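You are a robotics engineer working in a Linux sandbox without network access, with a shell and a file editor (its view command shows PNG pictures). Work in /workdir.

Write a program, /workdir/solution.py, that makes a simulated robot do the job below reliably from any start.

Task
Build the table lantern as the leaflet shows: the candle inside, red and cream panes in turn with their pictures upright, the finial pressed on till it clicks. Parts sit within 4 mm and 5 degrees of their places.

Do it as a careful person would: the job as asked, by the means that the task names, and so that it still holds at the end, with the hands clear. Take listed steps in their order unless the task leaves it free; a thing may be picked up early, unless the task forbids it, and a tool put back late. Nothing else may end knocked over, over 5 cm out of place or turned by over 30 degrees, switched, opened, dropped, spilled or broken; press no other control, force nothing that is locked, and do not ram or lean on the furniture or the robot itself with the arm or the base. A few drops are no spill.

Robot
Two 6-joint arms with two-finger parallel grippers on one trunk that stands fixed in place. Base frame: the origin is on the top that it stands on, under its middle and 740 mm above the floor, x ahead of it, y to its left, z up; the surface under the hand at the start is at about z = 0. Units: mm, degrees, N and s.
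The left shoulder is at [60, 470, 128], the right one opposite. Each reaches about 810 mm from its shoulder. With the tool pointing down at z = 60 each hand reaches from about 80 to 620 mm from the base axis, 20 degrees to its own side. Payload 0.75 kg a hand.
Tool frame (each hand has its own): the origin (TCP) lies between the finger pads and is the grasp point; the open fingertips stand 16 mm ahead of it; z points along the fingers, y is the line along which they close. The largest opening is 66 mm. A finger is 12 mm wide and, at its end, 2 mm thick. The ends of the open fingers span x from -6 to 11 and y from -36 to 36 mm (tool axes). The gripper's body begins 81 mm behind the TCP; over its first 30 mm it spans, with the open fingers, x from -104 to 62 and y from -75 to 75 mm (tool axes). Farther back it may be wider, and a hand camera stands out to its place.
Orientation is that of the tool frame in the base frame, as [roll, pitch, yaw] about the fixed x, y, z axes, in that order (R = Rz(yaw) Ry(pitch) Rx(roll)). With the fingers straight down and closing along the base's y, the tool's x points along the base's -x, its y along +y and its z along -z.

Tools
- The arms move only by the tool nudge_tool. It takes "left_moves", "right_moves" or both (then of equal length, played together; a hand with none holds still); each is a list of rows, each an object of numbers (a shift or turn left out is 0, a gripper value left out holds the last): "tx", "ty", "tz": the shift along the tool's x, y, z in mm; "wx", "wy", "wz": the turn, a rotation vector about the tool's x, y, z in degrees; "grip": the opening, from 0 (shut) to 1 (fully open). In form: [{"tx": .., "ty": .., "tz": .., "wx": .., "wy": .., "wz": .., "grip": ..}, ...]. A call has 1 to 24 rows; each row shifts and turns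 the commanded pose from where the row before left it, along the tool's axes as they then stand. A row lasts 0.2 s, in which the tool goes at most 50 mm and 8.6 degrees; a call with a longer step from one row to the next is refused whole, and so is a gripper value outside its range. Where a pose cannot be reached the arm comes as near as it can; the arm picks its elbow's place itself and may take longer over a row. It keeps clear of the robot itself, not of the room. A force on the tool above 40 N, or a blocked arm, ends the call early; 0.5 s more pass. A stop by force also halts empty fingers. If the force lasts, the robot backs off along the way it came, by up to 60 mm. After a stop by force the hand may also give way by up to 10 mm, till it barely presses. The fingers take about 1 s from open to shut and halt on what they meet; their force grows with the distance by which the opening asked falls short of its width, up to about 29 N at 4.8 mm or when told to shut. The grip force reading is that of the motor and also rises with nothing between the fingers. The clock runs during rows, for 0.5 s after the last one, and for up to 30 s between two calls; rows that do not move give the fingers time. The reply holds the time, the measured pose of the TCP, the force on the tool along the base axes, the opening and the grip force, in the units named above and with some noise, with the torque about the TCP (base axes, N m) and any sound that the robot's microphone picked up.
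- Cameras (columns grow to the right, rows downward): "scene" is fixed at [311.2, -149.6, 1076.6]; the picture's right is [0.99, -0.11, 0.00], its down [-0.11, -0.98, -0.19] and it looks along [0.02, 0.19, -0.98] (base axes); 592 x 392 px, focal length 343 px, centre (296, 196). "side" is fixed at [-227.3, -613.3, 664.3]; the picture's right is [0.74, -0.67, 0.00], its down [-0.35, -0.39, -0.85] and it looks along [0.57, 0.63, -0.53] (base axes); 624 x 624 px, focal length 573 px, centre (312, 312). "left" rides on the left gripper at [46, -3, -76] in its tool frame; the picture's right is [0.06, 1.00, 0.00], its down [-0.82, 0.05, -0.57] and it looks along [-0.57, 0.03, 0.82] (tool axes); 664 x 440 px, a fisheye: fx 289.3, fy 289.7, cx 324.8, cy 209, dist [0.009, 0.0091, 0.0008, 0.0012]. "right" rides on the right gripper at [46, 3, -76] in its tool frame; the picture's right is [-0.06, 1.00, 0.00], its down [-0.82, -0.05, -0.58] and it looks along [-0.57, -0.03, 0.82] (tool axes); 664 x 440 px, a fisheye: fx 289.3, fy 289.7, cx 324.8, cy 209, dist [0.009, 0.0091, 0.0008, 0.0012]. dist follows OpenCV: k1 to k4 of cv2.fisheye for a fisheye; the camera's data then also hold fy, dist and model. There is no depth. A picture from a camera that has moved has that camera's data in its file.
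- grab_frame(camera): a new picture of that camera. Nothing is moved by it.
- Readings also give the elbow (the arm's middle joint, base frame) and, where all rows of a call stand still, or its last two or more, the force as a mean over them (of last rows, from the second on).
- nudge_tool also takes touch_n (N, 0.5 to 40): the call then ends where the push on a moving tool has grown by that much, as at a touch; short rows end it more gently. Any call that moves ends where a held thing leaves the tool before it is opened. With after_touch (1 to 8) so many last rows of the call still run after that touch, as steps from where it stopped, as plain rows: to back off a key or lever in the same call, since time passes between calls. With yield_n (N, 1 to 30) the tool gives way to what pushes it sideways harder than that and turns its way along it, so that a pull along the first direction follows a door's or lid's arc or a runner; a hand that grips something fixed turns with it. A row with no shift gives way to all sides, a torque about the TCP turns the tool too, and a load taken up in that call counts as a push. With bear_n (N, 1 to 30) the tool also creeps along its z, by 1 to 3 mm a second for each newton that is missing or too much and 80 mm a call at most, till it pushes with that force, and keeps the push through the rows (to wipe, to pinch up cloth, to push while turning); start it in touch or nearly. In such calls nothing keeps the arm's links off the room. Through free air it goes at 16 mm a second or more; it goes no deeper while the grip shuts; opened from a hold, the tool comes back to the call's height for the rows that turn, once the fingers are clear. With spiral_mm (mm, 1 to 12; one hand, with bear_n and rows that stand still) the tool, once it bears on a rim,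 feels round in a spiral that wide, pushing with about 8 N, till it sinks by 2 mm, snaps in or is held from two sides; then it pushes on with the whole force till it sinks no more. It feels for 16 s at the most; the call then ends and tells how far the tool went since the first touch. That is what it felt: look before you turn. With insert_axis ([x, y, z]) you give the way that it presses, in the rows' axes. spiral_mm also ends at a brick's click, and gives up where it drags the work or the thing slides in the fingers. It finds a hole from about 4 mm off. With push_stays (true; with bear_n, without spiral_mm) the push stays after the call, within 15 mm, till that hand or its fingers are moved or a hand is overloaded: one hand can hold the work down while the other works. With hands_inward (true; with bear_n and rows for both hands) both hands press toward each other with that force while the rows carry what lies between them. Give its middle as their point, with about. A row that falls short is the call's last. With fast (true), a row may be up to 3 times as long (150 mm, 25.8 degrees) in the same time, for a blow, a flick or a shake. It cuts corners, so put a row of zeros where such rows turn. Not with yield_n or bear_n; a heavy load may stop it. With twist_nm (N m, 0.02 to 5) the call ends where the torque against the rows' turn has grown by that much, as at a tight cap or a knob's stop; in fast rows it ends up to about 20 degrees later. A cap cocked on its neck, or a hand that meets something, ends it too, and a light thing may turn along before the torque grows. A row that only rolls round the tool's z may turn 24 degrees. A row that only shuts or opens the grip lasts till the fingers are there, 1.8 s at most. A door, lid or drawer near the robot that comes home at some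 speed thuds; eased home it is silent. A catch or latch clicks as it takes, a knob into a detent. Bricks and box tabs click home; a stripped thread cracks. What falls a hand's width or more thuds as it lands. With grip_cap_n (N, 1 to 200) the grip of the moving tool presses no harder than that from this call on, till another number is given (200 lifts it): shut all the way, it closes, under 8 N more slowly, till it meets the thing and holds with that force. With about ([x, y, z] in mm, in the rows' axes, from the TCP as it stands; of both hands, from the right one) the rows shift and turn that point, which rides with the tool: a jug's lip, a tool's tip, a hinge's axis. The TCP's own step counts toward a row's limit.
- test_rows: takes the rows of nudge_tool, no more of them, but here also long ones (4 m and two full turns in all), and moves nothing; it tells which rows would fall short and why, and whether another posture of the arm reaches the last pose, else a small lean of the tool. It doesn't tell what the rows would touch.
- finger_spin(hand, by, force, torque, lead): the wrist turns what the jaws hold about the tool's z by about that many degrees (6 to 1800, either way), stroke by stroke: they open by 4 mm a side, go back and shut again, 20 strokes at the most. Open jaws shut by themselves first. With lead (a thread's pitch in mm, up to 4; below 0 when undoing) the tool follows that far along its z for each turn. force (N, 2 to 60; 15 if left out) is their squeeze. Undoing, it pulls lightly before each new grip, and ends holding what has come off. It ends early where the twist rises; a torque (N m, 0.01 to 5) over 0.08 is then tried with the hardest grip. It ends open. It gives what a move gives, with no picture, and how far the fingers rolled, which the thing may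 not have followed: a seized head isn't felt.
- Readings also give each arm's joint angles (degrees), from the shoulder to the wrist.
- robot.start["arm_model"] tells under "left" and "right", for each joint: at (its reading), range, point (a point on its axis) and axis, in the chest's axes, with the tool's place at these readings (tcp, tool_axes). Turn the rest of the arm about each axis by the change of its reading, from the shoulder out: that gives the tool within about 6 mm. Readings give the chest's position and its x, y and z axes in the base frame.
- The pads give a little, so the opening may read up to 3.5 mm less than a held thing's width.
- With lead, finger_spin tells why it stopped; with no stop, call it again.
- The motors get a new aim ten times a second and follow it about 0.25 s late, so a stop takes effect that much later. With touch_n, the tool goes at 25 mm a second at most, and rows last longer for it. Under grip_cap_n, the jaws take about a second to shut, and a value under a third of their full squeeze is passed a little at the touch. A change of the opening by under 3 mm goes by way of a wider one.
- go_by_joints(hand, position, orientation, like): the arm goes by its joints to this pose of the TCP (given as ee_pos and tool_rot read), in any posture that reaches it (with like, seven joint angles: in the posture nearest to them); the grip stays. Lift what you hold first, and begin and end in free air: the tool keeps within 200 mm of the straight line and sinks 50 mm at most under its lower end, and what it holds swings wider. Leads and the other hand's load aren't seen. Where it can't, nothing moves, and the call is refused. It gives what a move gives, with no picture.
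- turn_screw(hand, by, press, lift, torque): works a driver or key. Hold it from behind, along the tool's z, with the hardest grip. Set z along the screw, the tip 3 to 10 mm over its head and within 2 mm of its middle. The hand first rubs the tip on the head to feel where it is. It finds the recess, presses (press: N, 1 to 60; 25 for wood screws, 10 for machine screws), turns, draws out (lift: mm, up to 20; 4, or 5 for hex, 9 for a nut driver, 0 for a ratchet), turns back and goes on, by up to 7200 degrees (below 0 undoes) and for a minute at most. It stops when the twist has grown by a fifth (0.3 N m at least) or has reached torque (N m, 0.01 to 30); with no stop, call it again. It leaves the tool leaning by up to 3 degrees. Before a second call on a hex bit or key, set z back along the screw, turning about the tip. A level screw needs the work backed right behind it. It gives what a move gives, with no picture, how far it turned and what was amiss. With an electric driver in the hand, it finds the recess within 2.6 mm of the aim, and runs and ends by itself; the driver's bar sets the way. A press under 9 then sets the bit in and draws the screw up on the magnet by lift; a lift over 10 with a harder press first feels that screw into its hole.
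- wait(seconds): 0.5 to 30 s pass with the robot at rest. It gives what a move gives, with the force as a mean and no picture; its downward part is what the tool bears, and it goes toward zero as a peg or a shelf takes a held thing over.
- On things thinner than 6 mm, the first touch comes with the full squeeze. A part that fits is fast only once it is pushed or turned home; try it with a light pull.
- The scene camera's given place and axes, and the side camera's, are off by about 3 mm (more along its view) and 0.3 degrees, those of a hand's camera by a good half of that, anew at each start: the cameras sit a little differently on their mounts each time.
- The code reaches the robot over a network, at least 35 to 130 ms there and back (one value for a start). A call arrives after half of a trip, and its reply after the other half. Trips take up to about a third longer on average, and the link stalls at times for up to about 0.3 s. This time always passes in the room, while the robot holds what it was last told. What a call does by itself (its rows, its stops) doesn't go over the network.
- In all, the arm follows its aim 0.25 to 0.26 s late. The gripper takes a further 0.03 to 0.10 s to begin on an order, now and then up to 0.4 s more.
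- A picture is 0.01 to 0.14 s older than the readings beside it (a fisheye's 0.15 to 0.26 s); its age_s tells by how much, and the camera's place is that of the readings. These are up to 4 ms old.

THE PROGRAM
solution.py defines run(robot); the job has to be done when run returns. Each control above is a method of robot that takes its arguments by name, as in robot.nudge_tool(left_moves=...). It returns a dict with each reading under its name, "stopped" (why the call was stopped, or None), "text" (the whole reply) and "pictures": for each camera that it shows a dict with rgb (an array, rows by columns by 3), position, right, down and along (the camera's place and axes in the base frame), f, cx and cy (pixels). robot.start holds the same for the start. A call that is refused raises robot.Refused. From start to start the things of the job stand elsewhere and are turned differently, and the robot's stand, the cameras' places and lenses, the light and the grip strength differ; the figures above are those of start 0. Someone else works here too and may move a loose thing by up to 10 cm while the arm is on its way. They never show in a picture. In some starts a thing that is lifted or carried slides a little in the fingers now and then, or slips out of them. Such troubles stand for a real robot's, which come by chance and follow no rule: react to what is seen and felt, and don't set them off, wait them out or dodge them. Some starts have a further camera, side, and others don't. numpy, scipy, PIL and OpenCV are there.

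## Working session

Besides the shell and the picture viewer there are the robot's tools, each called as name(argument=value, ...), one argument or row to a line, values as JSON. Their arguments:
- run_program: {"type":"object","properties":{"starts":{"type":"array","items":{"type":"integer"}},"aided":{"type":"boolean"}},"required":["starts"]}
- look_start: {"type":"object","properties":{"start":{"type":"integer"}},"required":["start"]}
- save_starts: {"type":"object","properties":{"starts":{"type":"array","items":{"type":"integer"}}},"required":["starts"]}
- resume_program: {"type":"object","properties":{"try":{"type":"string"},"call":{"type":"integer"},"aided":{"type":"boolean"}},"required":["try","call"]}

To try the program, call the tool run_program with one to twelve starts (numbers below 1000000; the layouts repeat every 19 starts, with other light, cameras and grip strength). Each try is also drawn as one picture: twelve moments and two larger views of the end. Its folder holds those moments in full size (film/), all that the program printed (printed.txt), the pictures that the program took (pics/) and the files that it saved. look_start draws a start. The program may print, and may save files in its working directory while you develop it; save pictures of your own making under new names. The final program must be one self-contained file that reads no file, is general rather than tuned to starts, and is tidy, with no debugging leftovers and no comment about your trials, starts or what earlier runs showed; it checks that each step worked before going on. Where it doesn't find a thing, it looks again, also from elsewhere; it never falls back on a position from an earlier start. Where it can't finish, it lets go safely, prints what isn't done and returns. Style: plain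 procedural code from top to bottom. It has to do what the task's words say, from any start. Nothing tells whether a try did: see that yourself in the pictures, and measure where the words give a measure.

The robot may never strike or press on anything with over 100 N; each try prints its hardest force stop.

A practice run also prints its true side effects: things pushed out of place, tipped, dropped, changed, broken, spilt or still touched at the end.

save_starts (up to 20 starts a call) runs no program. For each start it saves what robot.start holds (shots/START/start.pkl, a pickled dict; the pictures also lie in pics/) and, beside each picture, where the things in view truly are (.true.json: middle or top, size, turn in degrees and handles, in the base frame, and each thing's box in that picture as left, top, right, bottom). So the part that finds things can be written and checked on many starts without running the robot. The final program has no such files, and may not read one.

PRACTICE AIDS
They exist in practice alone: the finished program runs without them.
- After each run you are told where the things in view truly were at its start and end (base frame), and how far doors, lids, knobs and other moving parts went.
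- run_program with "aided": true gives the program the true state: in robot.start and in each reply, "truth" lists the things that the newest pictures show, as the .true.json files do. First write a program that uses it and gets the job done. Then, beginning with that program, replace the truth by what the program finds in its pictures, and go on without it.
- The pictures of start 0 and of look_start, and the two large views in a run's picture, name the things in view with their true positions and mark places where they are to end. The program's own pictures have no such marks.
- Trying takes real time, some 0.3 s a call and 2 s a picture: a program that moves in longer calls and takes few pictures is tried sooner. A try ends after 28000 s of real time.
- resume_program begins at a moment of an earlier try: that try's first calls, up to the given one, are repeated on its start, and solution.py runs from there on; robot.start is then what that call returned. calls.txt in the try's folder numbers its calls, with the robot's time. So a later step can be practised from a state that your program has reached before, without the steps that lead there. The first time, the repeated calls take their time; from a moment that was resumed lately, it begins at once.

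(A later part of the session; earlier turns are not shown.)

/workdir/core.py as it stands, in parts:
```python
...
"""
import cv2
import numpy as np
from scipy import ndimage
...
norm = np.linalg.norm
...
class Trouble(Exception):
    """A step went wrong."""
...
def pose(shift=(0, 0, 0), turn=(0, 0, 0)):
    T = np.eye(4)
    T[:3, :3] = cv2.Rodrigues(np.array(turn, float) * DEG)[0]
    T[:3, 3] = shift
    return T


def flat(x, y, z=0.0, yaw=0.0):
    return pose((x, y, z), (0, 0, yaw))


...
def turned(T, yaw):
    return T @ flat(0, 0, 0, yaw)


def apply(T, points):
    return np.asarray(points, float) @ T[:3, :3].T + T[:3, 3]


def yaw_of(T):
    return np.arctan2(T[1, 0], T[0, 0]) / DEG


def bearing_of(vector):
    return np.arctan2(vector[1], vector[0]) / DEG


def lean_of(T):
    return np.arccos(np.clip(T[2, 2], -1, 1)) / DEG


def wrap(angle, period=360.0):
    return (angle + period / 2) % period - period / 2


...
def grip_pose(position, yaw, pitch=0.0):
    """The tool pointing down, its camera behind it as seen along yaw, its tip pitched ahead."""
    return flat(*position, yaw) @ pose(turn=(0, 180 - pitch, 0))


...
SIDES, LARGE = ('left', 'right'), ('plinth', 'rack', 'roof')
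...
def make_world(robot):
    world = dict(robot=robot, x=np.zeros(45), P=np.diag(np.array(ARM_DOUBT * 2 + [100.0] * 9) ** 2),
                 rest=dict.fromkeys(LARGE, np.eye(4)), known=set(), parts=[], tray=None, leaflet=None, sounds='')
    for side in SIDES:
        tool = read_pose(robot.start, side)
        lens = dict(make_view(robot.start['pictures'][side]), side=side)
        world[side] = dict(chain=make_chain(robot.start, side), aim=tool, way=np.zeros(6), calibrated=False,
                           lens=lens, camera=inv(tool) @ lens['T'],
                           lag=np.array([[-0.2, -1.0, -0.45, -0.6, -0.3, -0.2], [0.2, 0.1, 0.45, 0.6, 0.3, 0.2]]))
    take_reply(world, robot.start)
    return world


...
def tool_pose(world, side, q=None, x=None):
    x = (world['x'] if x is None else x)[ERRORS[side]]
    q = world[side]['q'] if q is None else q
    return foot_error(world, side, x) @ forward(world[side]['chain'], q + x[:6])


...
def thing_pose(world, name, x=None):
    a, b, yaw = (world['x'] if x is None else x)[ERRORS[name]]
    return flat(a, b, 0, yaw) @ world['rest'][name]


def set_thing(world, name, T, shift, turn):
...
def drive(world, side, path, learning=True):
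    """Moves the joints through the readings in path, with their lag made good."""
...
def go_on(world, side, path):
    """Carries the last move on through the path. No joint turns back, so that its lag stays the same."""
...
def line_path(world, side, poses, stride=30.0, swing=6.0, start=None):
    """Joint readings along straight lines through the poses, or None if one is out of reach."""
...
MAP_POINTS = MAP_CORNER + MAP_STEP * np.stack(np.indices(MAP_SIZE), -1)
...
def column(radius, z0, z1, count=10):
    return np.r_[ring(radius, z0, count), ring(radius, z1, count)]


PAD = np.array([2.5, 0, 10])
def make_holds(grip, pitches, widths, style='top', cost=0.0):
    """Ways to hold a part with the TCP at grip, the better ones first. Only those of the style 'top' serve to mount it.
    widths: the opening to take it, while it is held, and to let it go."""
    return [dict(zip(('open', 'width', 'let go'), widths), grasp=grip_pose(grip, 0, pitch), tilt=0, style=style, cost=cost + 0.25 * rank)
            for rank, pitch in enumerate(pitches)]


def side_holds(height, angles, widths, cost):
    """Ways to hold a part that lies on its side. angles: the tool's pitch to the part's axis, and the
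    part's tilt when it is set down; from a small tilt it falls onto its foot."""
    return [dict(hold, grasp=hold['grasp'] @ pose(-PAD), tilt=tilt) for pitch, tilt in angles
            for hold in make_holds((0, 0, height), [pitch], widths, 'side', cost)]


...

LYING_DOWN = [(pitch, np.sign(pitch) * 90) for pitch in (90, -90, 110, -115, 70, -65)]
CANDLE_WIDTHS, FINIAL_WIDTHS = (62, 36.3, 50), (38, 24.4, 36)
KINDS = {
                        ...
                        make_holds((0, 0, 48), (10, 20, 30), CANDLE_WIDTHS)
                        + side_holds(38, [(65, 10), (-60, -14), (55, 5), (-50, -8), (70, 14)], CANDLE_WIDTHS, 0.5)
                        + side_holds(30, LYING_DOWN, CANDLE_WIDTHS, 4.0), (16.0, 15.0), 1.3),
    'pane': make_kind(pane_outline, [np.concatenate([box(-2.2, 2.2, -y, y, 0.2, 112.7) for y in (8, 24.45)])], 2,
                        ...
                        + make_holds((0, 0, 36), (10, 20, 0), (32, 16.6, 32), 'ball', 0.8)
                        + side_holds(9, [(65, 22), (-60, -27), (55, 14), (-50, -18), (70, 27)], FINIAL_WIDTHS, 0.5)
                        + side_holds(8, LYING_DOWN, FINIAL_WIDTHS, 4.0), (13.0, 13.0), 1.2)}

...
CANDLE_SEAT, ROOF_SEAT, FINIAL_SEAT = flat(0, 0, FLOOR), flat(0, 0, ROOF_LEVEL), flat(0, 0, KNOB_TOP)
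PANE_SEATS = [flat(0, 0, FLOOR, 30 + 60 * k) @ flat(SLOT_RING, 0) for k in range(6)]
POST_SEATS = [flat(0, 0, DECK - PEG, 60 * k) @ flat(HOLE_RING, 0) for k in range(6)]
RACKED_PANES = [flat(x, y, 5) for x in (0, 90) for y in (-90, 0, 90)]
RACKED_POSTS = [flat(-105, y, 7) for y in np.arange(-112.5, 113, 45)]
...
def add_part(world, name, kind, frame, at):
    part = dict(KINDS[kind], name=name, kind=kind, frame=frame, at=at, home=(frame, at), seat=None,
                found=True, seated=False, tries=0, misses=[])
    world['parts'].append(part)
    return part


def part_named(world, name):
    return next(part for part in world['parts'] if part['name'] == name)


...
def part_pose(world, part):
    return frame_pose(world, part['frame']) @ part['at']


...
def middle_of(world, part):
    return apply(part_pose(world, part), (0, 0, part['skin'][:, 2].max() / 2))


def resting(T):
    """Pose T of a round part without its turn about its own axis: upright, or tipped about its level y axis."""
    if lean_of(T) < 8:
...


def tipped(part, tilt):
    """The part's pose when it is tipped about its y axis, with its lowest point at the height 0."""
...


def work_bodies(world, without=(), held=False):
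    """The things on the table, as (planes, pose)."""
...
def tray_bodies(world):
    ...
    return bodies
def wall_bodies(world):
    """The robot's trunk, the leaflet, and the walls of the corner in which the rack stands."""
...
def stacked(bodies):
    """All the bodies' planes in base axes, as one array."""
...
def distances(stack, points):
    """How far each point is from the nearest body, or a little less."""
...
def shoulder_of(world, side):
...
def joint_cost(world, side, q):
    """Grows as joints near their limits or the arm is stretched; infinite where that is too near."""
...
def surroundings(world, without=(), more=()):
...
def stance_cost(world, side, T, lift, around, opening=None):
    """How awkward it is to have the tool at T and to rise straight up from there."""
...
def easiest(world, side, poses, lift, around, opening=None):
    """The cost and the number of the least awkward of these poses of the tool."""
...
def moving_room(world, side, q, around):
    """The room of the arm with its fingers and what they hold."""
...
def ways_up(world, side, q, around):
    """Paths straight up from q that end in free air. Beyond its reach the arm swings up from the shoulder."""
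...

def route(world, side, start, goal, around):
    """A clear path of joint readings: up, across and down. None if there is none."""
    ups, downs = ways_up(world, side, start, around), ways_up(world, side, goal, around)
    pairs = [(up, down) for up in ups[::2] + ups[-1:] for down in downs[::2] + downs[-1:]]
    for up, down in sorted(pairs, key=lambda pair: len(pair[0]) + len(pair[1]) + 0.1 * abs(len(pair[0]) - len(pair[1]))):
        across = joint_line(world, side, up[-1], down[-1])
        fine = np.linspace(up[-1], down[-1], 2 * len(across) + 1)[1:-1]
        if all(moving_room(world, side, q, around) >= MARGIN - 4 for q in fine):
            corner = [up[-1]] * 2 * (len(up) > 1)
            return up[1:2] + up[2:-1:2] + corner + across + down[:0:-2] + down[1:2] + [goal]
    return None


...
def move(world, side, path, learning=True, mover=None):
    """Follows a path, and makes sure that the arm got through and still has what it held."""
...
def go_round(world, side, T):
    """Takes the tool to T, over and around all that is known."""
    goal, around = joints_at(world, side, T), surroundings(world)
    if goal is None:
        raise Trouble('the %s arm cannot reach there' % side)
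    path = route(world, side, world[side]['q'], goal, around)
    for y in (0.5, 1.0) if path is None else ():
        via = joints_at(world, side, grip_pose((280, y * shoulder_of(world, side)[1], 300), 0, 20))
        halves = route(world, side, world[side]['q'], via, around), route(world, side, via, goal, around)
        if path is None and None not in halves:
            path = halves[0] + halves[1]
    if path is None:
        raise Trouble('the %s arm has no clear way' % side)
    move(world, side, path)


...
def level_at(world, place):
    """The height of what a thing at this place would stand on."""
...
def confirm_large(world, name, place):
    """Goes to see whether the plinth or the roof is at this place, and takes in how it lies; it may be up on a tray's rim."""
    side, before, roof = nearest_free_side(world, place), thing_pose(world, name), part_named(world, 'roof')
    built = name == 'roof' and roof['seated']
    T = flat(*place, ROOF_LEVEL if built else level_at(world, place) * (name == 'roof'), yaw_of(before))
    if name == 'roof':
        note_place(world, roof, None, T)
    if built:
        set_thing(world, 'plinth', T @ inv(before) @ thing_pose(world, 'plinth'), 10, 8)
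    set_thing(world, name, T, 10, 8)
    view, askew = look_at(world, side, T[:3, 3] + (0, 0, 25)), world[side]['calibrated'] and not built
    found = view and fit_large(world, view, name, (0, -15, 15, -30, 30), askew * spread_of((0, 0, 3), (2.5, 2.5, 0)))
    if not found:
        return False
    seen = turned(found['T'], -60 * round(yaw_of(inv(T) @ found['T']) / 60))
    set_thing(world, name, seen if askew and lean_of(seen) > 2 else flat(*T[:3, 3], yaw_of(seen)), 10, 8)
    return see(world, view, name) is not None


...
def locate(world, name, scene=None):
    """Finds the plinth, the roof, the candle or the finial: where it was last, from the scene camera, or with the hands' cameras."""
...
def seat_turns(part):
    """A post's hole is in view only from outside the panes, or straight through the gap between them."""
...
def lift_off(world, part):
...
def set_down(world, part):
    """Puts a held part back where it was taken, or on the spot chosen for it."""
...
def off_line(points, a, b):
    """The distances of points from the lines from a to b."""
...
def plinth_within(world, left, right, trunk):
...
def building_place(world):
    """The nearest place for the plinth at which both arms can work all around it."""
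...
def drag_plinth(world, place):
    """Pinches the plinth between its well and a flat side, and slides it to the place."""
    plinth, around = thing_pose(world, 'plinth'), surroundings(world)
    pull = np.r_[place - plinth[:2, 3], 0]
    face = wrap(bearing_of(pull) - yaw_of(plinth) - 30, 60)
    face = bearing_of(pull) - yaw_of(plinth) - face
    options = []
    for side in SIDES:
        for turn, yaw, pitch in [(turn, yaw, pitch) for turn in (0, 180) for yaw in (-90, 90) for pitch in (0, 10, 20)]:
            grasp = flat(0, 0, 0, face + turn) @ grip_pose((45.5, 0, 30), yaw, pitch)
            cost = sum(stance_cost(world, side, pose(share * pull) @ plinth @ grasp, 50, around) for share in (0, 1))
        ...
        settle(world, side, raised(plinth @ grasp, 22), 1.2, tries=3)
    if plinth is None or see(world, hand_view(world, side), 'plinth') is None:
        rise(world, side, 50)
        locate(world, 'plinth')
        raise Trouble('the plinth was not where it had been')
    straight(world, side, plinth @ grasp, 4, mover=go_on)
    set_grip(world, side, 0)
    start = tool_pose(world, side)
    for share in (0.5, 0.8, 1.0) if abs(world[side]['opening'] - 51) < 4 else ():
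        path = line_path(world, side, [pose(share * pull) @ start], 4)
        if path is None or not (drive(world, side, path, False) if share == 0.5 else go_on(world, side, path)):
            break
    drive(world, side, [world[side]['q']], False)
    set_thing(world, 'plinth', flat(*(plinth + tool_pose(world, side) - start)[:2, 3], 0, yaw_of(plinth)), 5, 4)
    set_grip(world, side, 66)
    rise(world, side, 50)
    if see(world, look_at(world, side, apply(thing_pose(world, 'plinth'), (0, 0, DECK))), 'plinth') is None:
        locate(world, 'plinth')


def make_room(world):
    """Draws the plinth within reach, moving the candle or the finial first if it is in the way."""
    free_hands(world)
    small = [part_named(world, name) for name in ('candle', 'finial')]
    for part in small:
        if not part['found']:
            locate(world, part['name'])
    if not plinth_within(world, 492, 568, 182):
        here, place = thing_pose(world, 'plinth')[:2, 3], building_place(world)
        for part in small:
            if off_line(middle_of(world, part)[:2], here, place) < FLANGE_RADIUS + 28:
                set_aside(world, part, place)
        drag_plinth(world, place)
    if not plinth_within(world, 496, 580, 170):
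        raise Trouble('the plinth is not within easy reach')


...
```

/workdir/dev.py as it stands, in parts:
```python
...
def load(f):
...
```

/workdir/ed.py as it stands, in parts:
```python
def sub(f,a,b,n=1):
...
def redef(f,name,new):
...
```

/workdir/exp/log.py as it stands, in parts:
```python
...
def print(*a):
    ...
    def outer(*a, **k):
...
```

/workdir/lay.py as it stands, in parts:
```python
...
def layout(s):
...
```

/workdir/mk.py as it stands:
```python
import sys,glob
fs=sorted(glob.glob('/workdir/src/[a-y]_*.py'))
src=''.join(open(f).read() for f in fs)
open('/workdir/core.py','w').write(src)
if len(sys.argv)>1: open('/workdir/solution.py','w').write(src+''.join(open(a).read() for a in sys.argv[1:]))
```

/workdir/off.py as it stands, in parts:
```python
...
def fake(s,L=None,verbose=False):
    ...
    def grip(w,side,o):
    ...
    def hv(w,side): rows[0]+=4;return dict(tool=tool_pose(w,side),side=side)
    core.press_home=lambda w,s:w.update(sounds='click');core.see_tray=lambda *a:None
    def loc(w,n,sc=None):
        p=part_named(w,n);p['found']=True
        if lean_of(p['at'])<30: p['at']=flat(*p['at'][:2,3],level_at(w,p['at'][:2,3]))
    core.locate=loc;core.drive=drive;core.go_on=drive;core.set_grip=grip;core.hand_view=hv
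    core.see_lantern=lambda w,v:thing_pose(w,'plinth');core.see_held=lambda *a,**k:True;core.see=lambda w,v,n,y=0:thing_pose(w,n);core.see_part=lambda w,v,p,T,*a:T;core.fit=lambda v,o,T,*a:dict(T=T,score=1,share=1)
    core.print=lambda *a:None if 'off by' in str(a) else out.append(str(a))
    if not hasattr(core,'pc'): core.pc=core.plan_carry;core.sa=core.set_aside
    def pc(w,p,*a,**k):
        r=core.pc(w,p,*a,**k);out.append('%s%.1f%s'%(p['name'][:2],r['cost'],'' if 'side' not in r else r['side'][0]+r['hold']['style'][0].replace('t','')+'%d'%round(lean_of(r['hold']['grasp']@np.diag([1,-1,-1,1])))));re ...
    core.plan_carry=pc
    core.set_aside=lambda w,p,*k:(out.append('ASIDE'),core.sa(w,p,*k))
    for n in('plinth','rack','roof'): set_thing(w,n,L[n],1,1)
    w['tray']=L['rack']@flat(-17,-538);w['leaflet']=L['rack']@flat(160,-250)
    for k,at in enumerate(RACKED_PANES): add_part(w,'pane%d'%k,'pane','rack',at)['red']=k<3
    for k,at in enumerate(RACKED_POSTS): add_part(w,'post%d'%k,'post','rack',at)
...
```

```bash
cd /workdir && cp -r src bak/src_022 && cat > e6.py <<'EOF'
from ed import *
# ---- holds for lying parts
redef('h','side_holds','''
def side_holds(height, angles, widths):
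    """Ways to stand up a part that lies on its side. angles: the tool's pitch to the part's axis, and the
    part's tilt when it is set down; from a small tilt it falls onto its foot."""
    return [dict(hold, grasp=hold['grasp'] @ pose(-PAD), tilt=tilt) for pitch, tilt in angles
            for hold in make_holds((0, 0, height), [pitch], widths, 'side', 0.5)]


def lying_holds(height, widths):
    """Ways to move a part that lies on its side. Next to a wall it is taken with the fingers' very tips, and askew."""
    return [dict(hold, grasp=hold['grasp'] @ pose((-PAD[0], 0, -reach)), tilt=np.sign(pitch) * 90, rolls=rolls)
            for reach, rolls, cost in ((PAD[2], (0,), 0.0), (16.5, (0, 15, -15, 30, -30), 1.5))
            for pitch in (90, -90, 110, -110, 70, -70, 125, -125, 55, -55)
            for hold in make_holds((0, 0, height), [pitch], widths, 'lying', cost + abs(abs(pitch) - 90) / 40)]
''')
sub('h',"grasp=grip_pose(grip, 0, pitch), tilt=0, style=style, cost=cost + 0.25 * rank)\n            for rank, pitch in enumerate(pitches)]",
 "grasp=grip_pose(grip, 0, pitch), tilt=0, rolls=(0,),\n                 style=style, cost=cost + 0.25 * rank) for rank, pitch in enumerate(pitches)]")
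sub('h',"LYING_DOWN = [(pitch, np.sign(pitch) * 90) for pitch in (90, -90, 110, -115, 70, -65)]\n","")
sub('h',"(70, 14)], CANDLE_WIDTHS, 0.5)\n                        + side_holds(30, LYING_DOWN, CANDLE_WIDTHS, 4.0)","(70, 14)], CANDLE_WIDTHS)\n                        + lying_holds(30, (50, 36.3, 50))")
sub('h',"(70, 27)], FINIAL_WIDTHS, 0.5)\n                        + side_holds(8, LYING_DOWN, FINIAL_WIDTHS, 4.0)","(70, 27)], FINIAL_WIDTHS)\n                        + lying_holds(8, (34, 24.4, 36))")
redef('k','plan_carry','''
def plan_carry(world, part, goal, lift, styles=('top',), more=(), end_turns=None):
    """The arm, the hold, and the part's turns at both ends that make for the easiest carry to a goal."""
    start, around = part_pose(world, part), surroundings(world, [part['name']], more)
    clearing, end_turns = 130 if part['frame'] == 'rack' else 50, end_turns or seat_turns(part)
    best = dict(cost=np.inf)
    for hold in [hold for hold in part['holds'] if hold['style'] in styles and (hold['tilt'] == 0 or lean_of(start) > 8)]:
        turns = part['turns'] if lean_of(start) < 45 else np.add.outer((0, 180), hold['rolls']).ravel()
        for side in SIDES:
            cost, end = hold['cost'] + 2 * part['misses'].count(hold['style']), tipped(part, hold['tilt'])
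            if cost < best['cost']:
                first, a = easiest(world, side, [turned(start, yaw) @ hold['grasp'] for yaw in turns], clearing, around, hold['open'])
                cost += first
            if cost < best['cost']:
                ends = [flat(0, 0, 0, yaw + 180 * (hold['tilt'] == -90)) @ end for yaw in end_turns]
                second, b = easiest(world, side, [goal @ end @ hold['grasp'] for end in ends], lift, around)
                if cost + second < best['cost']:
                    best = dict(cost=cost + second, side=side, hold=hold, turn=turns[a], goal=goal, end=ends[b])
    return best
''')
redef('k','set_aside','''
def free_spots(world, part, plinth_goal):
    """Spots away from the plinth and its way, some way apart. Those near the part and in easy reach come first."""
    here, plinth = middle_of(world, part)[:2], thing_pose(world, 'plinth')[:2, 3]
    places = MAP_POINTS[48:240:8, 70:-70:8].reshape(-1, 2)
    bodies = work_bodies(world, [part['name']]) + tray_bodies(world) + wall_bodies(world)
    room = distances(stacked(bodies), np.c_[places, np.full(len(places), 6)])
    clear = off_line(places, plinth, plinth if plinth_goal is None else plinth_goal) > 190
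    places = places[(room > 50) & clear & (norm(places, axis=1) > 160)]
    reach = np.min([norm(places - shoulder_of(world, side)[:2], axis=1) for side in SIDES], 0)
    chosen = []
    for place in places[np.argsort(norm(places - here, axis=1) + np.abs(reach - 340))]:
        if all(norm(place - earlier) > 50 for earlier in chosen):
            chosen.append(place)
    return [flat(*place, level_at(world, place)) for place in chosen[:16]]


def good_plan(plans):
    """The first of the plans that is easy, or else the easiest."""
    best = dict(cost=np.inf)
    for plan in plans:
        best = plan if plan['cost'] < best['cost'] else best
        if best['cost'] < 3:
            break
    return best


def plans_to_lay(world, part, spots):
    """Plans to lay a lying part in line with an arm, on a spot where that arm can then stand it up."""
    for spot in spots:
        side = min(SIDES, key=lambda side: norm(shoulder_of(world, side) - spot[:3, 3]))
        for yaw in bearing_of(spot[:3, 3] - shoulder_of(world, side)) + np.array([0, 180]):
            then = plan_carry(world, dict(part, at=turned(spot, yaw) @ tipped(part, 90), misses=[]), spot, 50, ('side',))
            if then['cost'] < np.inf:
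                plan = plan_carry(world, part, spot, 50, ('lying',), end_turns=[yaw])
                yield dict(plan, cost=(plan['cost'] + then['cost']) / 3)


def set_aside(world, part, plinth_goal=None):
    """Moves the candle or the finial to a free spot; if it lies, stands it up, or lays it where that can be done."""
    spots = free_spots(world, part, plinth_goal)
    plan = good_plan(plan_carry(world, part, spot, 50, ('top', 'ball', 'side')) for spot in spots)
    if plan['cost'] > 6:
        plan = good_plan([*[plan] * bool(plan['cost'] < np.inf), good_plan(plans_to_lay(world, part, spots))])
    if plan['cost'] == np.inf:
        part['found'] = False
        raise Trouble('neither arm can move the %s' % part['name'])
    grip(world, part, plan)
    part['home'] = None, plan['goal'] @ plan['end']
    lift_off(world, part)
    set_down(world, part)
    locate(world, part['name'])
''')
sub('k',"        plan = good_plan([*[plan] * bool(plan['cost'] < np.inf), good_plan(plans_to_lay(world, part, spots))])","        plan = good_plan([plan, good_plan(plans_to_lay(world, part, spots))])")
EOF
python3 e6.py && python3 mk.py && cat > t17.py <<'EOF'
# coverage of lying parts: rolled till they stop or touch something
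from off import *
import off
rng=np.random.default_rng(int(sys.argv[1]))
def scene(s,n):
    L=layout(s);st=pickle.load(open(f'shots/{s}/start.pkl','rb'))
    class R: start=st
    w=make_world(R)
    for m in('plinth','rack','roof'): set_thing(w,m,L[m],1,1)
    w['tray']=L['rack']@flat(-17,-538);w['leaflet']=L['rack']@flat(160,-250)
    for j,at in enumerate(RACKED_PANES): add_part(w,'pane%d'%j,'pane','rack',at)
    for j,at in enumerate(RACKED_POSTS): add_part(w,'post%d'%j,'post','rack',at)
    add_part(w,'roof','roof','roof',np.eye(4))
    for m in('candle','finial'): add_part(w,m,m,None,resting(L[m]))
    if not plinth_within(w,492,568,182): set_thing(w,'plinth',flat(*building_place(w),0,yaw_of(L['plinth'])),1,1)
    if n=='finial':
        for p,seat in zip(w['parts'][:12]+[part_named(w,'candle')],PANE_SEATS+POST_SEATS+[CANDLE_SEAT]): p.update(frame='plinth',at=seat)
        set_thing(w,'roof',thing_pose(w,'plinth')@ROOF_SEAT,1,1)
    return w,L
bad=0
for k in range(int(sys.argv[2])):
    s=int(rng.integers(19));n=('candle','finial','finial')[k%3]
    w,L=scene(s,n);p=part_named(w,n)
    A=stacked(work_bodies(w,[n])+tray_bodies(w)+wall_bodies(w))
    skin=np.r_[p['skin'],column(p['skin'][:,0].max()+.3,0,15 if n=='finial' else 57,36)]
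    for _ in range(200):
        xy=L[n][:2,3]+rng.uniform(-20,20,2)*(1+_/10);yaw=rng.uniform(0,360);T=flat(*xy,level_at(w,xy),yaw)@tipped(p,90)
        if distances(A,apply(T,skin)).min()>0.3 and level_at(w,xy)<10: break
    step=pose(apply(flat(0,0,0,yaw),(0,1,0)));far=rng.uniform(0,140)
    for _ in range(int(far)):
        if distances(A,apply(step@T,skin)).min()<0: break
        T=step@T
    p['at']=T;t=time.time();out=[];xy=T[:2,3]
    def g(w,p,plan): got.update(plan);raise Trouble('ok')
    core.grip=g
    for again in range(3):
        got={};p['found']=True
        try: set_aside(w,p)
        except Trouble as e: pass
        out+=['| %.1f'%got['cost'],got['side'],got['hold']['style'],'%.1f'%got['hold']['cost'],round(lean_of(got['hold']['grasp']@np.diag([1,-1,-1,1]))),got['hold']['tilt'],got['turn'],got['goal'][:2,3].round()] if got else ['NONE']
        if not got or got['hold']['style']!='lying': break
        p['at']=resting(got['goal']@got['end']@pose(rng.uniform(-5,5,3)*(0,1,1),(rng.uniform(-8,8),0,0)))
    bad+=not got
    print(s,n,xy.round(),round(wrap(yaw)),'room %.0f'%distances(A,apply(T,skin)).min(),*out,'%.0fs'%(time.time()-t),flush=True)
print('bad',bad)
EOF
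(timeout 560 python3 t17.py 1 36 > o1.txt 2>&1 & timeout 560 python3 t17.py 2 36 > o2.txt 2>&1; wait); cat o1.txt o2.txt
```

```text
8 candle [ 115. -157.] -18 room 1 | 1.7 right lying 1.5 90 90 -15 [ 190. -225.] | 2.5 right side 0.5 70 14 0 [ 190. -225.] 5s
9 finial [ 63. -89.] 145 room 17 | 2.6 right lying 1.5 90 90 -30 [ 150. -205.] | 4.5 left side 0.5 60 -27 180 [  30. -165.] 10s
2 finial [ 265. -442.] -136 room 72 | 1.0 right lying 0.0 90 90 0 [ 330. -285.] | 1.5 right side 0.5 70 27 0 [ 330. -265.] 4s
18 candle [ 173. -240.] -129 room 0 | 1.5 right lying 1.5 90 90 30 [ 130. -185.] | 2.9 left side 0.5 60 -14 180 [ 130. -205.] 6s
12 finial [219. -45.] 29 room 0 NONE 26s
9 finial [ 89. -70.] 170 room 24 | 2.4 right lying 1.5 90 90 -15 [ 150. -205.] | 1.1 right lying 0.0 90 90 0 [ 230. -205.] | 2.9 right side 0.5 70 27 0 [ 250. -205.] 13s
18 candle [ 130. -177.] -38 room 1 | 3.8 right side 0.5 60 -14 180 [ 130. -205.] 7s
18 finial [ 372. -366.] -118 room 4 | 1.9 right side 0.5 60 -27 180 [ 370. -345.] 1s
18 finial [ 203. -280.] 88 room 0 | 1.4 right lying 1.5 90 90 30 [ 250. -205.] | 2.2 right side 0.5 70 27 0 [ 270. -205.] 7s
15 candle [ 159. -342.] 152 room 0 | 2.2 right lying 1.5 90 90 15 [ 210. -165.] | 2.2 left side 0.5 60 -14 180 [ 210. -165.] 6s
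3 finial [ 135. -311.] -68 room 1 NONE 22s
8 finial [ 114. -277.] -1 room 1 | 2.6 right lying 2.0 110 90 0 [ 250. -225.] | 1.6 right side 0.5 70 27 0 [ 270. -225.] 5s
3 candle [100.  29.] 152 room 1 | 2.2 left lying 2.0 110 90 15 [-30. 215.] | 1.8 left side 0.5 70 14 0 [-30. 175.] 7s
13 finial [  69. -254.] 132 room 62 | 2.0 right side 0.5 65 22 0 [  50. -165.] 1s
0 finial [ 215. -185.] -180 room 8 | 2.6 right side 0.5 60 -27 180 [ 250. -205.] 0s
3 candle [66. 38.] 106 room 1 | 2.5 left side 0.5 60 -14 180 [ 50. 155.] 1s
15 finial [  58. -119.] 145 room 39 | 1.6 right lying 0.5 110 90 0 [  50. -205.] | 2.9 right side 0.5 70 27 0 [  50. -165.] 6s
9 finial [122. -29.] -57 room 25 NONE 22s
18 candle [ 145. -225.] -172 room 40 | 2.1 right side 0.5 60 -14 180 [ 110. -225.] 1s
18 finial [ 203. -255.] 72 room 0 | 1.4 right lying 1.5 90 90 30 [ 250. -205.] | 2.5 right side 0.5 70 27 0 [ 270. -205.] 6s
6 finial [ 200. -393.] 178 room 0 | 1.4 right lying 1.5 90 90 30 [ 290. -325.] | 1.6 right side 0.5 70 27 0 [ 310. -305.] 4s
7 candle [  95. -101.] -133 room 17 | 2.3 right lying 1.5 90 90 0 [  30. -225.] | 3.0 right side 0.5 70 14 0 [  30. -165.] 5s
18 finial [ 261. -349.] -158 room 33 | 1.3 right lying 1.5 90 90 30 [ 330. -305.] | 1.6 right side 0.5 70 27 0 [ 350. -285.] 5s
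9 finial [119. -49.] -78 room 36 | 4.2 right side 0.5 55 14 0 [ 310. -305.] 7s
10 candle [ 160. -235.] -81 room 0 | 2.0 right lying 1.5 90 90 0 [ 130. -145.] | 2.3 right side 0.5 70 14 0 [ 130. -145.] 5s
1 finial [465. -89.] -17 room 5 | 0.7 right lying 0.5 110 90 0 [ 330. -225.] | 1.5 right side 0.5 70 27 0 [ 330. -225.] 2s
8 finial [  23. -285.] 69 room 88 | 2.0 right side 0.5 65 22 0 [  10. -165.] 1s
2 candle [226. 114.] -126 room 1 | 2.0 left lying 1.5 90 90 30 [130. 195.] | 2.7 left side 0.5 70 14 0 [130. 195.] 8s
4 finial [ 125. -143.] 78 room 96 | 2.9 right side 0.5 70 27 0 [ 130. -125.] 1s
7 finial [  16. -279.] 114 room 60 | 1.9 right side 0.5 65 22 0 [ -10. -185.] 1s
10 candle [ 127. -159.] -13 room 0 | 2.7 right side 0.5 60 -14 180 [ 130. -145.] 2s
15 finial [  59. -154.] 139 room 70 | 1.2 right lying 0.0 90 90 0 [  50. -205.] | 2.5 right side 0.5 70 27 0 [  50. -165.] 6s
0 finial [ 175. -212.] 168 room 9 | 2.7 right side 0.5 70 27 0 [ 130. -145.] 1s
11 candle [ 254. -114.] -30 room 0 | 1.3 right lying 1.5 90 90 15 [ 130. -145.] | 2.3 right side 0.5 70 14 0 [ 130. -145.] 5s
4 finial [ 122. -182.] 126 room 105 | 1.9 right side 0.5 60 -27 180 [ 110. -145.] 1s
18 finial [ 206. -307.] 100 room 0 | 1.1 right lying 1.5 90 90 30 [ 270. -205.] | 1.8 right side 0.5 70 27 0 [ 270. -205.] 5s
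bad 3
15 candle [ 150. -273.] 33 room 0 | 2.1 right side 0.5 70 14 0 [ 210. -165.] 1s
4 finial [ 199. -150.] -158 room 33 | 2.1 right side 0.5 70 27 0 [ 170. -145.] 1s
14 finial [495. -18.] -132 room 2 | 0.6 right side 0.5 60 -27 180 [ 350. -165.] 1s
8 candle [  53. -150.] 67 room 51 | 1.4 right lying 0.5 110 90 0 [  70. -205.] | 1.0 right lying 0.0 90 90 0 [  70. -205.] | 1.0 right lying 0.0 90 90 0 [  70. -205.] 10s
9 finial [  95. -132.] -174 room 1 NONE 23s
16 finial [ 181. -405.] 179 room 29 | 1.5 right lying 1.5 90 90 30 [ 310. -305.] | 1.6 right side 0.5 70 27 0 [ 330. -285.] 4s
9 candle [  84. -132.] -37 room 0 | 1.6 right lying 1.5 90 90 -15 [  30. -225.] | 2.9 right side 0.5 70 14 0 [ 430. -345.] 8s
0 finial [ 202. -276.] -178 room 0 | 1.9 right lying 1.5 90 90 0 [ 250. -265.] | 1.6 right side 0.5 70 27 0 [ 290. -225.] 6s
14 finial [402. 128.] 5 room 27 | 2.3 left side 0.5 60 -27 180 [410. 115.] 0s
5 candle [ -29. -164.] 40 room 31 | 0.8 right lying 0.0 90 90 0 [ -30. -225.] | 1.8 right side 0.5 70 14 0 [ -30. -165.] 7s
14 finial [382.  97.] 2 room 59 | 2.1 left side 0.5 60 -27 180 [390. 115.] 1s
7 finial [ -72. -323.] 109 room 147 | 1.9 right side 0.5 65 22 0 [ -30. -165.] 1s
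0 candle [189. -79.] -83 room 3 | 2.5 right side 0.5 70 14 0 [ 130. -145.] 1s
5 finial [ 126. -178.] -119 room 0 | 1.6 right lying 1.5 90 90 30 [  70. -205.] | 1.9 right side 0.5 70 27 0 [  70. -185.] 6s
15 finial [ 116. -152.] -137 room 12 | 3.4 right side 0.5 70 27 0 [ 290. -165.] 15s
11 candle [ 255. -108.] -63 room 0 | 2.2 right side 0.5 60 -14 180 [ 130. -205.] 1s
11 finial [  90. -242.] -142 room 89 | 1.1 right lying 0.0 90 90 0 [  70. -205.] | 2.2 right side 0.5 70 27 0 [  70. -145.] 4s
15 finial [  70. -105.] 104 room 36 | 1.4 right lying 0.5 110 90 0 [  70. -205.] | 2.8 right side 0.5 70 27 0 [  70. -145.] 7s
8 candle [ 21. -77.] 42 room 1 | 1.7 right lying 1.5 90 90 30 [ -30. -205.] | 2.0 right side 0.5 70 14 0 [ -30. -165.] 6s
4 finial [ 194. -235.] 169 room 41 | 1.8 right side 0.5 60 -27 180 [ 170. -225.] 1s
10 finial [153.  15.] -155 room 0 NONE 21s
11 candle [ 248. -116.] -10 room 0 | 3.6 right side 0.5 60 -14 180 [ -30. -265.] 9s
3 finial [ 144. -345.] -126 room 1 | 2.3 right lying 2.0 110 90 30 [ 210. -245.] | 1.8 right side 0.5 70 27 0 [ 230. -225.] 4s
4 finial [137. -45.] 24 room 53 NONE 23s
8 candle [ 108. -158.] -98 room 1 | 1.8 right lying 1.5 90 90 30 [  70. -205.] | 1.0 right lying 0.0 90 90 0 [  70. -205.] | 1.0 right lying 0.0 90 90 0 [  70. -205.] 9s
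18 finial [ 245. -325.] 171 room 17 | 0.8 right lying 0.0 90 90 0 [ 270. -285.] | 1.6 right side 0.5 70 27 0 [ 310. -245.] 5s
1 finial [462. -86.] 95 room 28 | 2.7 left side 0.5 55 14 0 [ 130. -205.] 3s
6 candle [ -15. -167.] 61 room 45 | 1.2 right lying 0.5 110 90 0 [ -30. -225.] | 2.4 right side 0.5 70 14 0 [ -30. -165.] 6s
15 finial [  73. -129.] 157 room 59 | 1.2 right lying 0.0 90 90 0 [  50. -205.] | 2.8 right side 0.5 70 27 0 [  50. -165.] 6s
18 finial [ 288. -355.] -136 room 21 | 1.1 right lying 0.0 90 90 0 [ 330. -345.] | 1.6 right side 0.5 70 27 0 [ 350. -325.] 4s
16 candle [43. 78.] 79 room 26 | 3.0 left side 0.5 65 10 0 [ 90. 135.] 1s
17 finial [  64. -144.] 93 room 60 | 1.4 right lying 0.5 110 90 0 [  70. -205.] | 2.7 right side 0.5 70 27 0 [  70. -145.] 5s
12 finial [177. -75.] 116 room 17 | 1.7 right lying 2.0 110 90 -15 [ 250. -185.] | 1.1 right lying 0.5 110 90 0 [ 250. -185.] | 1.1 right lying 0.5 110 90 0 [ 250. -185.] 15s
5 candle [ -33. -100.] 18 room 9 | 1.3 right lying 1.5 90 90 30 [ -30. -225.] | 2.3 right side 0.5 70 14 0 [ -30. -165.] 2s
0 finial [ 211. -175.] 137 room 0 | 1.8 right lying 1.5 90 90 0 [ 310. -225.] | 1.5 right side 0.5 70 27 0 [ 310. -225.] 3s
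5 finial [  82. -174.] -164 room 51 | 2.1 right side 0.5 60 -27 180 [  70. -145.] 0s
bad 3
```

```bash
cd /workdir && cat > e6.py <<'EOF'
from ed import *
redef('h','lying_holds','''
def lying_holds(height, widths, skew=0):
    """Ways to move a part that lies on its side, held across or, with a skew of 90, from end to end.
    Next to a wall it is taken with the fingers' very tips, and with the hand rolled about its axis."""
    reaches = [(PAD[2], (0, 25, -25, 50, -50), 2.0)] if skew else [(PAD[2], (0,), 0.0), (16.5, (0, 15, -15, 30, -30), 1.5)]
    return [dict(hold, grasp=turned(hold['grasp'], skew) @ pose((-PAD[0], 0, -reach)), tilt=sign * 90, rolls=rolls)
            for reach, rolls, cost in reaches for lean in (0, 20, -20, 35, -35, 50, -50)[:1 if skew else None] for sign in (1, -1)
            for hold in make_holds((0, 0, height), [sign * 90 + lean], widths, 'lying', cost + abs(lean) / 40)]
''')
sub('h',"+ lying_holds(8, (34, 24.4, 36))","+ lying_holds(8, (34, 24.4, 36)) + lying_holds(19.5, (50, 37.3, 50), 90)")
redef('k','plans_to_lay','''
def plans_to_lay(world, part, spots):
    """Plans to lay a lying part in line with an arm, on a spot where it can then be stood up."""
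    for spot in spots:
        side = min(SIDES, key=lambda side: norm(shoulder_of(world, side) - spot[:3, 3]))
        for yaw in bearing_of(spot[:3, 3] - shoulder_of(world, side)) + np.array([0, 180]):
            laid = (dict(part, at=turned(spot, yaw + off) @ tipped(part, 90), misses=[]) for off in (-12, 12))
            if all(plan_carry(world, then, spot, 50, ('side',))['cost'] < 4 for then in laid):
                yield plan_carry(world, part, spot, 50, ('lying',), end_turns=[yaw])
''')
sub('k',"""        plan = good_plan([plan, good_plan(plans_to_lay(world, part, spots))])""","""        plan = good_plan([plan, good_plan(islice(plans_to_lay(world, part, spots), 4))])""")
sub('a',"import cv2\n","from itertools import islice\n\nimport cv2\n")
EOF
python3 e6.py && python3 mk.py && (timeout 570 python3 t17.py 1 36 > o1.txt 2>&1 & timeout 570 python3 t17.py 2 36 > o2.txt 2>&1; wait); cat o1.txt o2.txt | grep -E "NONE|lying.*lying|bad|lying [2-9]|Error|line"
```

```text
8 candle [ 115. -157.] -18 room 1 | 2.1 right lying 1.5 90 -90 165 [  70. -145.] | 0.0 right lying 0.0 90 -90 180 [  70. -145.] | 0.0 right lying 0.0 90 -90 180 [  70. -145.] 10s
9 finial [ 59. -61.] 94 room 1 NONE 14s
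1 finial [470. -16.] -14 room 0 | 2.1 right lying 2.0 110 90 30 [ 310. -205.] | 1.5 right side 0.5 70 27 0 [ 310. -205.] 2s
16 finial [ 180. -302.] -53 room 0 | 5.0 right lying 2.0 110 -90 195 [ 270. -225.] | 2.0 right lying 2.0 90 90 0 [ 270. -225.] | 1.6 right side 0.5 70 27 0 [ 290. -225.] 17s
8 finial [ 104. -312.] -52 room 1 | 4.6 right lying 2.0 110 -90 165 [ 250. -225.] | 3.5 right side 0.5 70 27 0 [ 350. -285.] 25s
12 finial [227. -31.] -13 room 0 NONE 14s
9 candle [  70. -172.] -111 room 1 | 1.6 right lying 1.5 90 -90 195 [ -30. -165.] | 0.1 right lying 0.0 90 -90 180 [ -30. -165.] | 0.1 right lying 0.0 90 -90 180 [ -30. -165.] 9s
1 finial [319. -47.] 71 room 6 NONE 12s
15 finial [ 70. -81.] 26 room 32 | 2.5 right lying 1.5 90 -90 195 [  70. -145.] | 1.1 right lying 0.0 90 -90 180 [  70. -145.] | 1.0 right lying 0.0 90 -90 180 [  70. -145.] 14s
18 finial [ 204. -288.] 83 room 0 | 1.8 right lying 1.5 90 -90 210 [ 250. -205.] | 0.0 right lying 0.0 90 -90 180 [ 250. -205.] | 3.3 right side 0.5 70 27 0 [ 330. -205.] 21s
13 finial [ 123. -220.] -87 room 3 | 3.0 right lying 2.0 90 90 0 [ 290. -225.] | 1.6 right side 0.5 70 27 0 [ 290. -225.] 16s
0 candle [  82. -152.] 109 room 44 | 1.1 right lying 0.0 90 -90 180 [  70. -145.] | 0.0 right lying 0.0 90 -90 180 [  70. -145.] | 4.0 right side 0.5 70 14 0 [ -30. -165.] 16s
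16 finial [ 197. -355.] -117 room 1 | 4.7 right lying 2.0 110 -90 210 [ 330. -265.] | 2.0 right lying 2.0 90 -90 180 [ 330. -265.] | 1.5 right side 0.5 70 27 0 [ 330. -265.] 7s
11 finial [ -77. -140.] 69 room 67 | 0.6 right lying 0.0 90 -90 180 [ -30. -165.] | 0.2 right lying 0.0 90 -90 180 [ -30. -165.] | 3.4 right side 0.5 70 27 0 [ 250. -185.] 7s
8 finial [ 105. -293.] -136 room 16 | 2.5 right lying 1.5 90 -90 210 [  70. -145.] | 1.2 right lying 0.0 90 -90 180 [  70. -145.] | 3.8 right side 0.5 65 22 0 [ 350. -285.] 5s
7 finial [  57. -294.] -111 room 18 | 2.6 right lying 1.5 90 -90 210 [  30. -165.] | 0.4 right lying 0.0 90 -90 180 [  30. -165.] | 3.8 right side 0.5 70 27 0 [ 210. -205.] 7s
12 candle [ 236. -342.] -153 room 0 | 2.5 right lying 2.0 110 -90 165 [ 130. -145.] | 0.0 right lying 0.0 90 -90 180 [ 130. -145.] | 0.0 right lying 0.0 90 -90 180 [ 130. -145.] 4s
17 finial [130. -76.] -31 room 8 NONE 5s
bad 4
8 candle [  53. -150.] 67 room 51 | 1.8 right lying 0.0 90 -90 180 [  70. -145.] | 0.0 right lying 0.0 90 -90 180 [  70. -145.] | 4.1 right side 0.5 70 14 0 [ -30. -165.] 14s
15 finial [ 61. -25.] 14 room 4 NONE 17s
3 finial [ 112. -398.] 162 room 40 | 3.5 right lying 2.0 110 90 30 [ 270. -225.] | 1.6 right side 0.5 70 27 0 [ 290. -225.] 13s
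10 finial [152.  35.] -172 room 5 NONE 18s
0 finial [ 204. -163.] -10 room 0 | 2.6 right lying 1.5 90 -90 195 [ 250. -205.] | 0.0 right lying 0.0 90 -90 180 [ 250. -205.] | 0.0 right lying 0.0 90 -90 180 [ 250. -205.] 15s
8 finial [ 117. -291.] -98 room 0 | 4.6 right lying 2.0 110 90 30 [ 250. -225.] | 1.9 right side 0.5 70 27 0 [ 270. -225.] 12s
9 finial [94. -9.] -10 room 32 NONE 20s
1 finial [456.  19.] 4 room 11 | 2.2 right lying 2.0 110 90 15 [ 290. -205.] | 1.5 right side 0.5 70 27 0 [ 290. -205.] 4s
bad 3
```

```bash
cd /workdir && cat > e6.py <<'EOF'
from ed import *
sub('k',"norm(places - here, axis=1) + np.abs(reach - 340))]:","norm(places - here, axis=1) + np.abs(reach - 340) / 2)]:")
# ---- drag
sub('k',"""    for share in (0.5, 0.8, 1.0) if abs(world[side]['opening'] - 51) < 4 else ():
        path = line_path(world, side, [pose(share * pull) @ start], 4)
        if path is None or not (drive(world, side, path, False) if share == 0.5 else go_on(world, side, path)):
            break
""","""    for share in (0.5, 0.8, 1, 1, 1, 1) if abs(world[side]['opening'] - 51) < 4 else ():
        path = line_path(world, side, [pose(share * pull) @ start], 4)
        if path is None or not (drive(world, side, path, False) if share == 0.5 else go_on(world, side, path)):
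            break
        if (tool_pose(world, side) - start)[:3, 3] @ pull / norm(pull) > norm(pull) - 6:
            break
""")
sub('k','''    """Pinches the plinth between its well and a flat side, and slides it to the place."""''',
 '''    """Pinches the plinth between its well and a flat side, and slides it to the place.
    The soft arm has to be aimed farther and farther beyond the place till the plinth follows."""''')
sub('k',"""    if not plinth_within(world, 492, 568, 182):
        here, place""","""    if not plinth_within(world, 492, 568, 182) and world['drags left']:
        world['drags left'] -= 1
        here, place""")
sub('k',"    if not plinth_within(world, 496, 580, 170):\n","    if not plinth_within(world, 496, 580, 170) and world['drags left']:\n")
sub('f',"leaflet=None, sounds='')\n","leaflet=None, sounds='')\n    world['drags left'] = 6\n")
# ---- escape
sub('i','''def route(world, side, start, goal, around):''','''def way_out(world, side, around):
    """A path from where the arm is to where it can go straight up into free air."""
    def ease(q):
        return moving_room(world, side, q, around) + 0.2 * tool_pose(world, side, q)[2, 3] - min(joint_cost(world, side, q), 20)

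    path = [world[side]['q']]
    while len(path) < 16 and not ways_up(world, side, path[-1], around):
        path.append(max(path[-1] + np.r_[np.eye(6), -np.eye(6)] * (1, 1, 1.5, 3, 3, 5), key=ease))
    return path


def route(world, side, start, goal, around):''')
sub('i',"""    path = route(world, side, world[side]['q'], goal, around)
""","""    out = way_out(world, side, around)
    path = route(world, side, out[-1], goal, around)
""")
sub('i',"halves = route(world, side, world[side]['q'], via, around)","halves = route(world, side, out[-1], via, around)")
sub('i',"""has no clear way' % side)
    move(world, side, path)""","""has no clear way' % side)
    move(world, side, out[1:] + path)""")
# ---- roof up on something
sub('j',"""    set_thing(world, name, seen if askew and lean_of(seen) > 2 else flat(*T[:3, 3], yaw_of(seen)), 10, 8)""",
"""    propped = askew and (lean_of(seen) > 2 or seen[2, 3] > T[2, 3] + 4)
    set_thing(world, name, seen if propped else flat(*T[:3, 3], yaw_of(seen)), 10, 8)""")
EOF
python3 e6.py && python3 mk.py && (timeout 570 python3 t17.py 1 36 > o1.txt 2>&1 & timeout 570 python3 t17.py 2 36 > o2.txt 2>&1; wait); cat o1.txt o2.txt | grep -E "NONE|lying.*lying|bad|Error|line"
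```

```text
8 candle [ 115. -157.] -18 room 1 | 2.1 right lying 1.5 90 -90 165 [  70. -145.] | 0.1 right lying 0.0 90 -90 180 [  10. -165.] | 0.1 right lying 0.0 90 -90 180 [ -30. -165.] 10s
9 finial [ 59. -61.] 94 room 1 NONE 13s
16 finial [ 180. -302.] -53 room 0 | 5.0 right lying 2.0 110 -90 195 [ 270. -285.] | 2.2 right lying 2.0 90 -90 180 [ 270. -285.] | 1.7 right side 0.5 70 27 0 [ 290. -265.] 17s
8 finial [ 104. -312.] -52 room 1 NONE 11s
16 finial [ 185. -306.] -62 room 1 | 5.5 right lying 2.0 110 -90 195 [ 270. -245.] | 2.0 right lying 2.0 90 90 0 [ 270. -245.] | 1.6 right side 0.5 70 27 0 [ 290. -225.] 18s
11 finial [ 106. -173.] -99 room 68 | 0.1 right lying 0.0 90 -90 180 [ 110. -185.] | 2.2 right lying 2.0 90 -90 180 [ 110. -205.] | 2.3 right side 0.5 70 27 0 [ 110. -185.] 7s
2 finial [ 127. -434.] 152 room 62 NONE 11s
10 candle [ 169. -233.] -98 room 0 | 2.3 right lying 1.5 90 -90 195 [  90. -145.] | 2.3 right lying 1.5 90 90 30 [  90. -165.] | 2.8 right side 0.5 70 14 0 [  70. -165.] 17s
15 finial [  58. -119.] 145 room 39 | 1.4 right lying 0.0 90 -90 180 [  70. -145.] | 0.1 right lying 0.0 90 -90 180 [  70. -165.] | 0.1 right lying 0.0 90 -90 180 [  70. -185.] 14s
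5 finial [ -26. -160.] 104 room 69 | 2.3 right lying 2.0 90 -90 155 [ -30. -165.] | 0.2 right lying 0.0 90 -90 180 [ -30. -185.] | 3.8 right side 0.5 70 27 0 [ 270. -205.] 20s
bad 3
8 candle [  53. -150.] 67 room 51 | 1.8 right lying 0.0 90 -90 180 [  70. -145.] | 0.1 right lying 0.0 90 -90 180 [  10. -165.] | 4.3 right side 0.5 70 14 0 [ -30. -165.] 11s
15 finial [ 61. -25.] 14 room 4 NONE 17s
3 finial [ 112. -398.] 162 room 40 NONE 12s
10 finial [153.  15.] -155 room 0 NONE 17s
4 finial [137. -45.] 24 room 53 | 2.8 right lying 2.0 110 -90 195 [ 110. -145.] | 2.0 right lying 2.0 90 -90 180 [ 110. -165.] | 2.0 right side 0.5 70 27 0 [ 110. -145.] 24s
11 candle [ 286. -159.] -108 room 4 | 2.1 right lying 1.5 90 -90 210 [ 130. -145.] | 2.5 right lying 1.5 90 90 -30 [  90. -205.] | 2.3 left side 0.5 60 -14 180 [  90. -165.] 11s
bad 3
```

```bash
cd /workdir && cat > t18.py <<'EOF'
from off import *
st=pickle.load(open(f'shots/0/start.pkl','rb'))
class R: start=st
w=make_world(R);around=surroundings(w)
sh=shoulder_of(w,'right')
print(w['right']['chain']['range'])
for n in ('finial','candle'):
  p=add_part(w,n,n,None,np.eye(4));p['found']=False
  for h in p['holds']:
    if h['style']!='side': continue
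    pitch=round(lean_of(h['grasp']@np.diag([1,-1,-1,1])))*np.sign(h['tilt'])
    a=[];b=[]
    for r in range(200,620,40):
        spot=flat(sh[0]+r*.9,sh[1]+r*.436,0,25.8)
        a.append(min(stance_cost(w,'right',turned(spot,y)@tipped(p,90)@flat(0,0,0,t)@h['grasp'],50,around) for y in(0,180) for t in(0,180)))
        b.append(min(stance_cost(w,'right',turned(spot,y)@tipped(p,h['tilt'])@h['grasp'],50,around) for y in range(0,360,15)))
    print(n,pitch,h['tilt'],'pick',np.round(a,1),'\n               put ',np.round(b,1))
print(list(range(200,620,40)))
EOF
python3 t18.py
```

```text
[[-175.  175.]
 [-104.   70.]
 [   2.  178.]
 [-175.  175.]
 [-105.  126.]
 [-175.  175.]]
finial 65 22 pick [0.  0.  0.  0.  0.  0.  0.  1.1 inf inf inf] 
               put  [1.7 1.5 1.4 1.3 1.2 1.1 1.  1.  1.  1.1 1. ]
finial -60 -27 pick [inf inf inf inf inf inf inf  0.  0.  0.  0.] 
               put  [0.1 0.1 0.1 0.1 0.1 0.1 0.2 0.4 0.6 0.6 0.6]
finial 55 14 pick [0.4 0.4 0.4 0.4 0.4 0.4 1.1 inf inf inf inf] 
               put  [1.6 1.4 1.2 1.2 1.1 1.  0.9 0.9 0.9 1.  0.7]
finial -50 -18 pick [inf inf inf inf inf inf inf inf inf inf inf] 
               put  [0.1 0.1 0.1 0.1 0.1 0.1 0.1 0.4 0.5 0.6 0.5]
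finial 70 27 pick [0.1 0.  0.  0.  0.  0.  0.  0.2 inf inf inf] 
               put  [1.6 1.5 1.3 1.3 1.2 1.1 1.  1.  1.  1.1 0.9]
candle 65 10 pick [0.  0.  0.  0.  0.  0.  0.4 inf inf inf inf] 
               put  [1.5 1.4 1.3 1.2 1.1 1.1 1.1 1.1 1.2 1.4 1.6]
candle -60 -14 pick [inf inf inf inf inf inf inf  0.  0.  0.  0.] 
               put  [0.3 0.3 0.3 0.3 0.4 0.5 0.7 0.9 1.1 1.2 1.2]
candle 55 5 pick [0.1 0.1 0.1 0.1 0.1 0.4 inf inf inf inf inf] 
               put  [1.4 1.3 1.2 1.1 1.  0.9 0.9 0.9 1.  1.1 1.2]
candle -50 -8 pick [inf inf inf inf inf inf inf inf inf inf inf] 
               put  [0.  0.  0.  0.  0.1 0.2 0.3 0.6 0.7 0.8 0.8]
candle 70 14 pick [ 0.  0.  0.  0.  0.  0.  0. inf inf inf inf] 
               put  [1.5 1.4 1.3 1.3 1.2 1.1 1.1 1.2 1.3 1.5 1.7]
[200, 240, 280, 320, 360, 400, 440, 480, 520, 560, 600]
```

```bash
cd /workdir && cat > e6.py <<'EOF'
from ed import *
sub('k',"""turned(spot, yaw + off) @ tipped(part, 90), misses=[]) for off in (-12, 12))
            if all(plan_carry(world, then, spot, 50, ('side',))['cost'] < 4 for then in laid):""",
"""turned(spot, yaw + a) @ flat(b, a) @ tipped(part, 90), misses=[])
                    for a in (-10, 10) for b in (-8, 8))
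            if all(plan_carry(world, then, spot, 50, ('side',))['cost'] < 3 for then in laid):""")
EOF
python3 e6.py && python3 mk.py && (timeout 570 python3 t17.py 1 36 > o1.txt 2>&1 & timeout 570 python3 t17.py 2 36 > o2.txt 2>&1; wait); cat o1.txt o2.txt | grep -E "NONE|lying.*lying|bad|Error|line"; cat o1.txt o2.txt | awk '{print $NF}' | tr '\n' ' '
```

```text
12 finial [219. -45.] 29 room 0 | 5.7 right lying 2.4 125 -90 195 [ 290. -225.] | 2.0 right lying 2.0 90 90 0 [ 270. -225.] | 1.5 right side 0.5 70 27 0 [ 290. -205.] 28s
3 finial [ 135. -311.] -68 room 1 NONE 16s
9 finial [122. -29.] -57 room 25 NONE 23s
10 candle [ 160. -235.] -81 room 0 | 2.6 right lying 1.5 90 -90 195 [ 290. -205.] | 2.6 right lying 1.5 90 90 30 [ 270. -225.] | 1.7 right side 0.5 55 5 0 [ 290. -205.] 23s
5 finial [191. -58.] -56 room 1 NONE 27s
16 candle [183.  58.] 59 room 9 NONE 10s
bad 4
17 finial [  71. -110.] 39 room 46 | 1.8 right lying 0.5 110 -90 180 [ 270. -205.] | 0.0 right lying 0.0 90 -90 180 [ 270. -205.] | 0.0 right lying 0.0 90 -90 180 [ 270. -205.] 28s
17 finial [  64. -144.] 93 room 60 | 2.6 right lying 1.5 90 -90 150 [ 270. -205.] | 2.0 right lying 2.0 90 90 0 [ 270. -225.] | 1.6 right side 0.5 70 27 0 [ 290. -225.] 28s
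10 finial [78.  4.] 131 room 0 NONE 33s
15 finial [ 55. -45.] 39 room 1 NONE 29s
bad 2
8s 16s 7s 11s 28s 6s 5s 1s 8s 21s 16s 6s 22s 1s 0s 1s 10s 23s 1s 8s 11s 30s 6s 5s 23s 2s 27s 1s 8s 13s 31s 6s 2s 10s 2s 1s 4 1s 1s 0s 7s 28s 21s 1s 1s 0s 5s 1s 1s 1s 8s 6s 1s 5s 6s 10s 8s 24s 12s 11s 20s 23s 23s 3s 11s 9s 7s 1s 28s 33s 1s 13s 29s 2 
```

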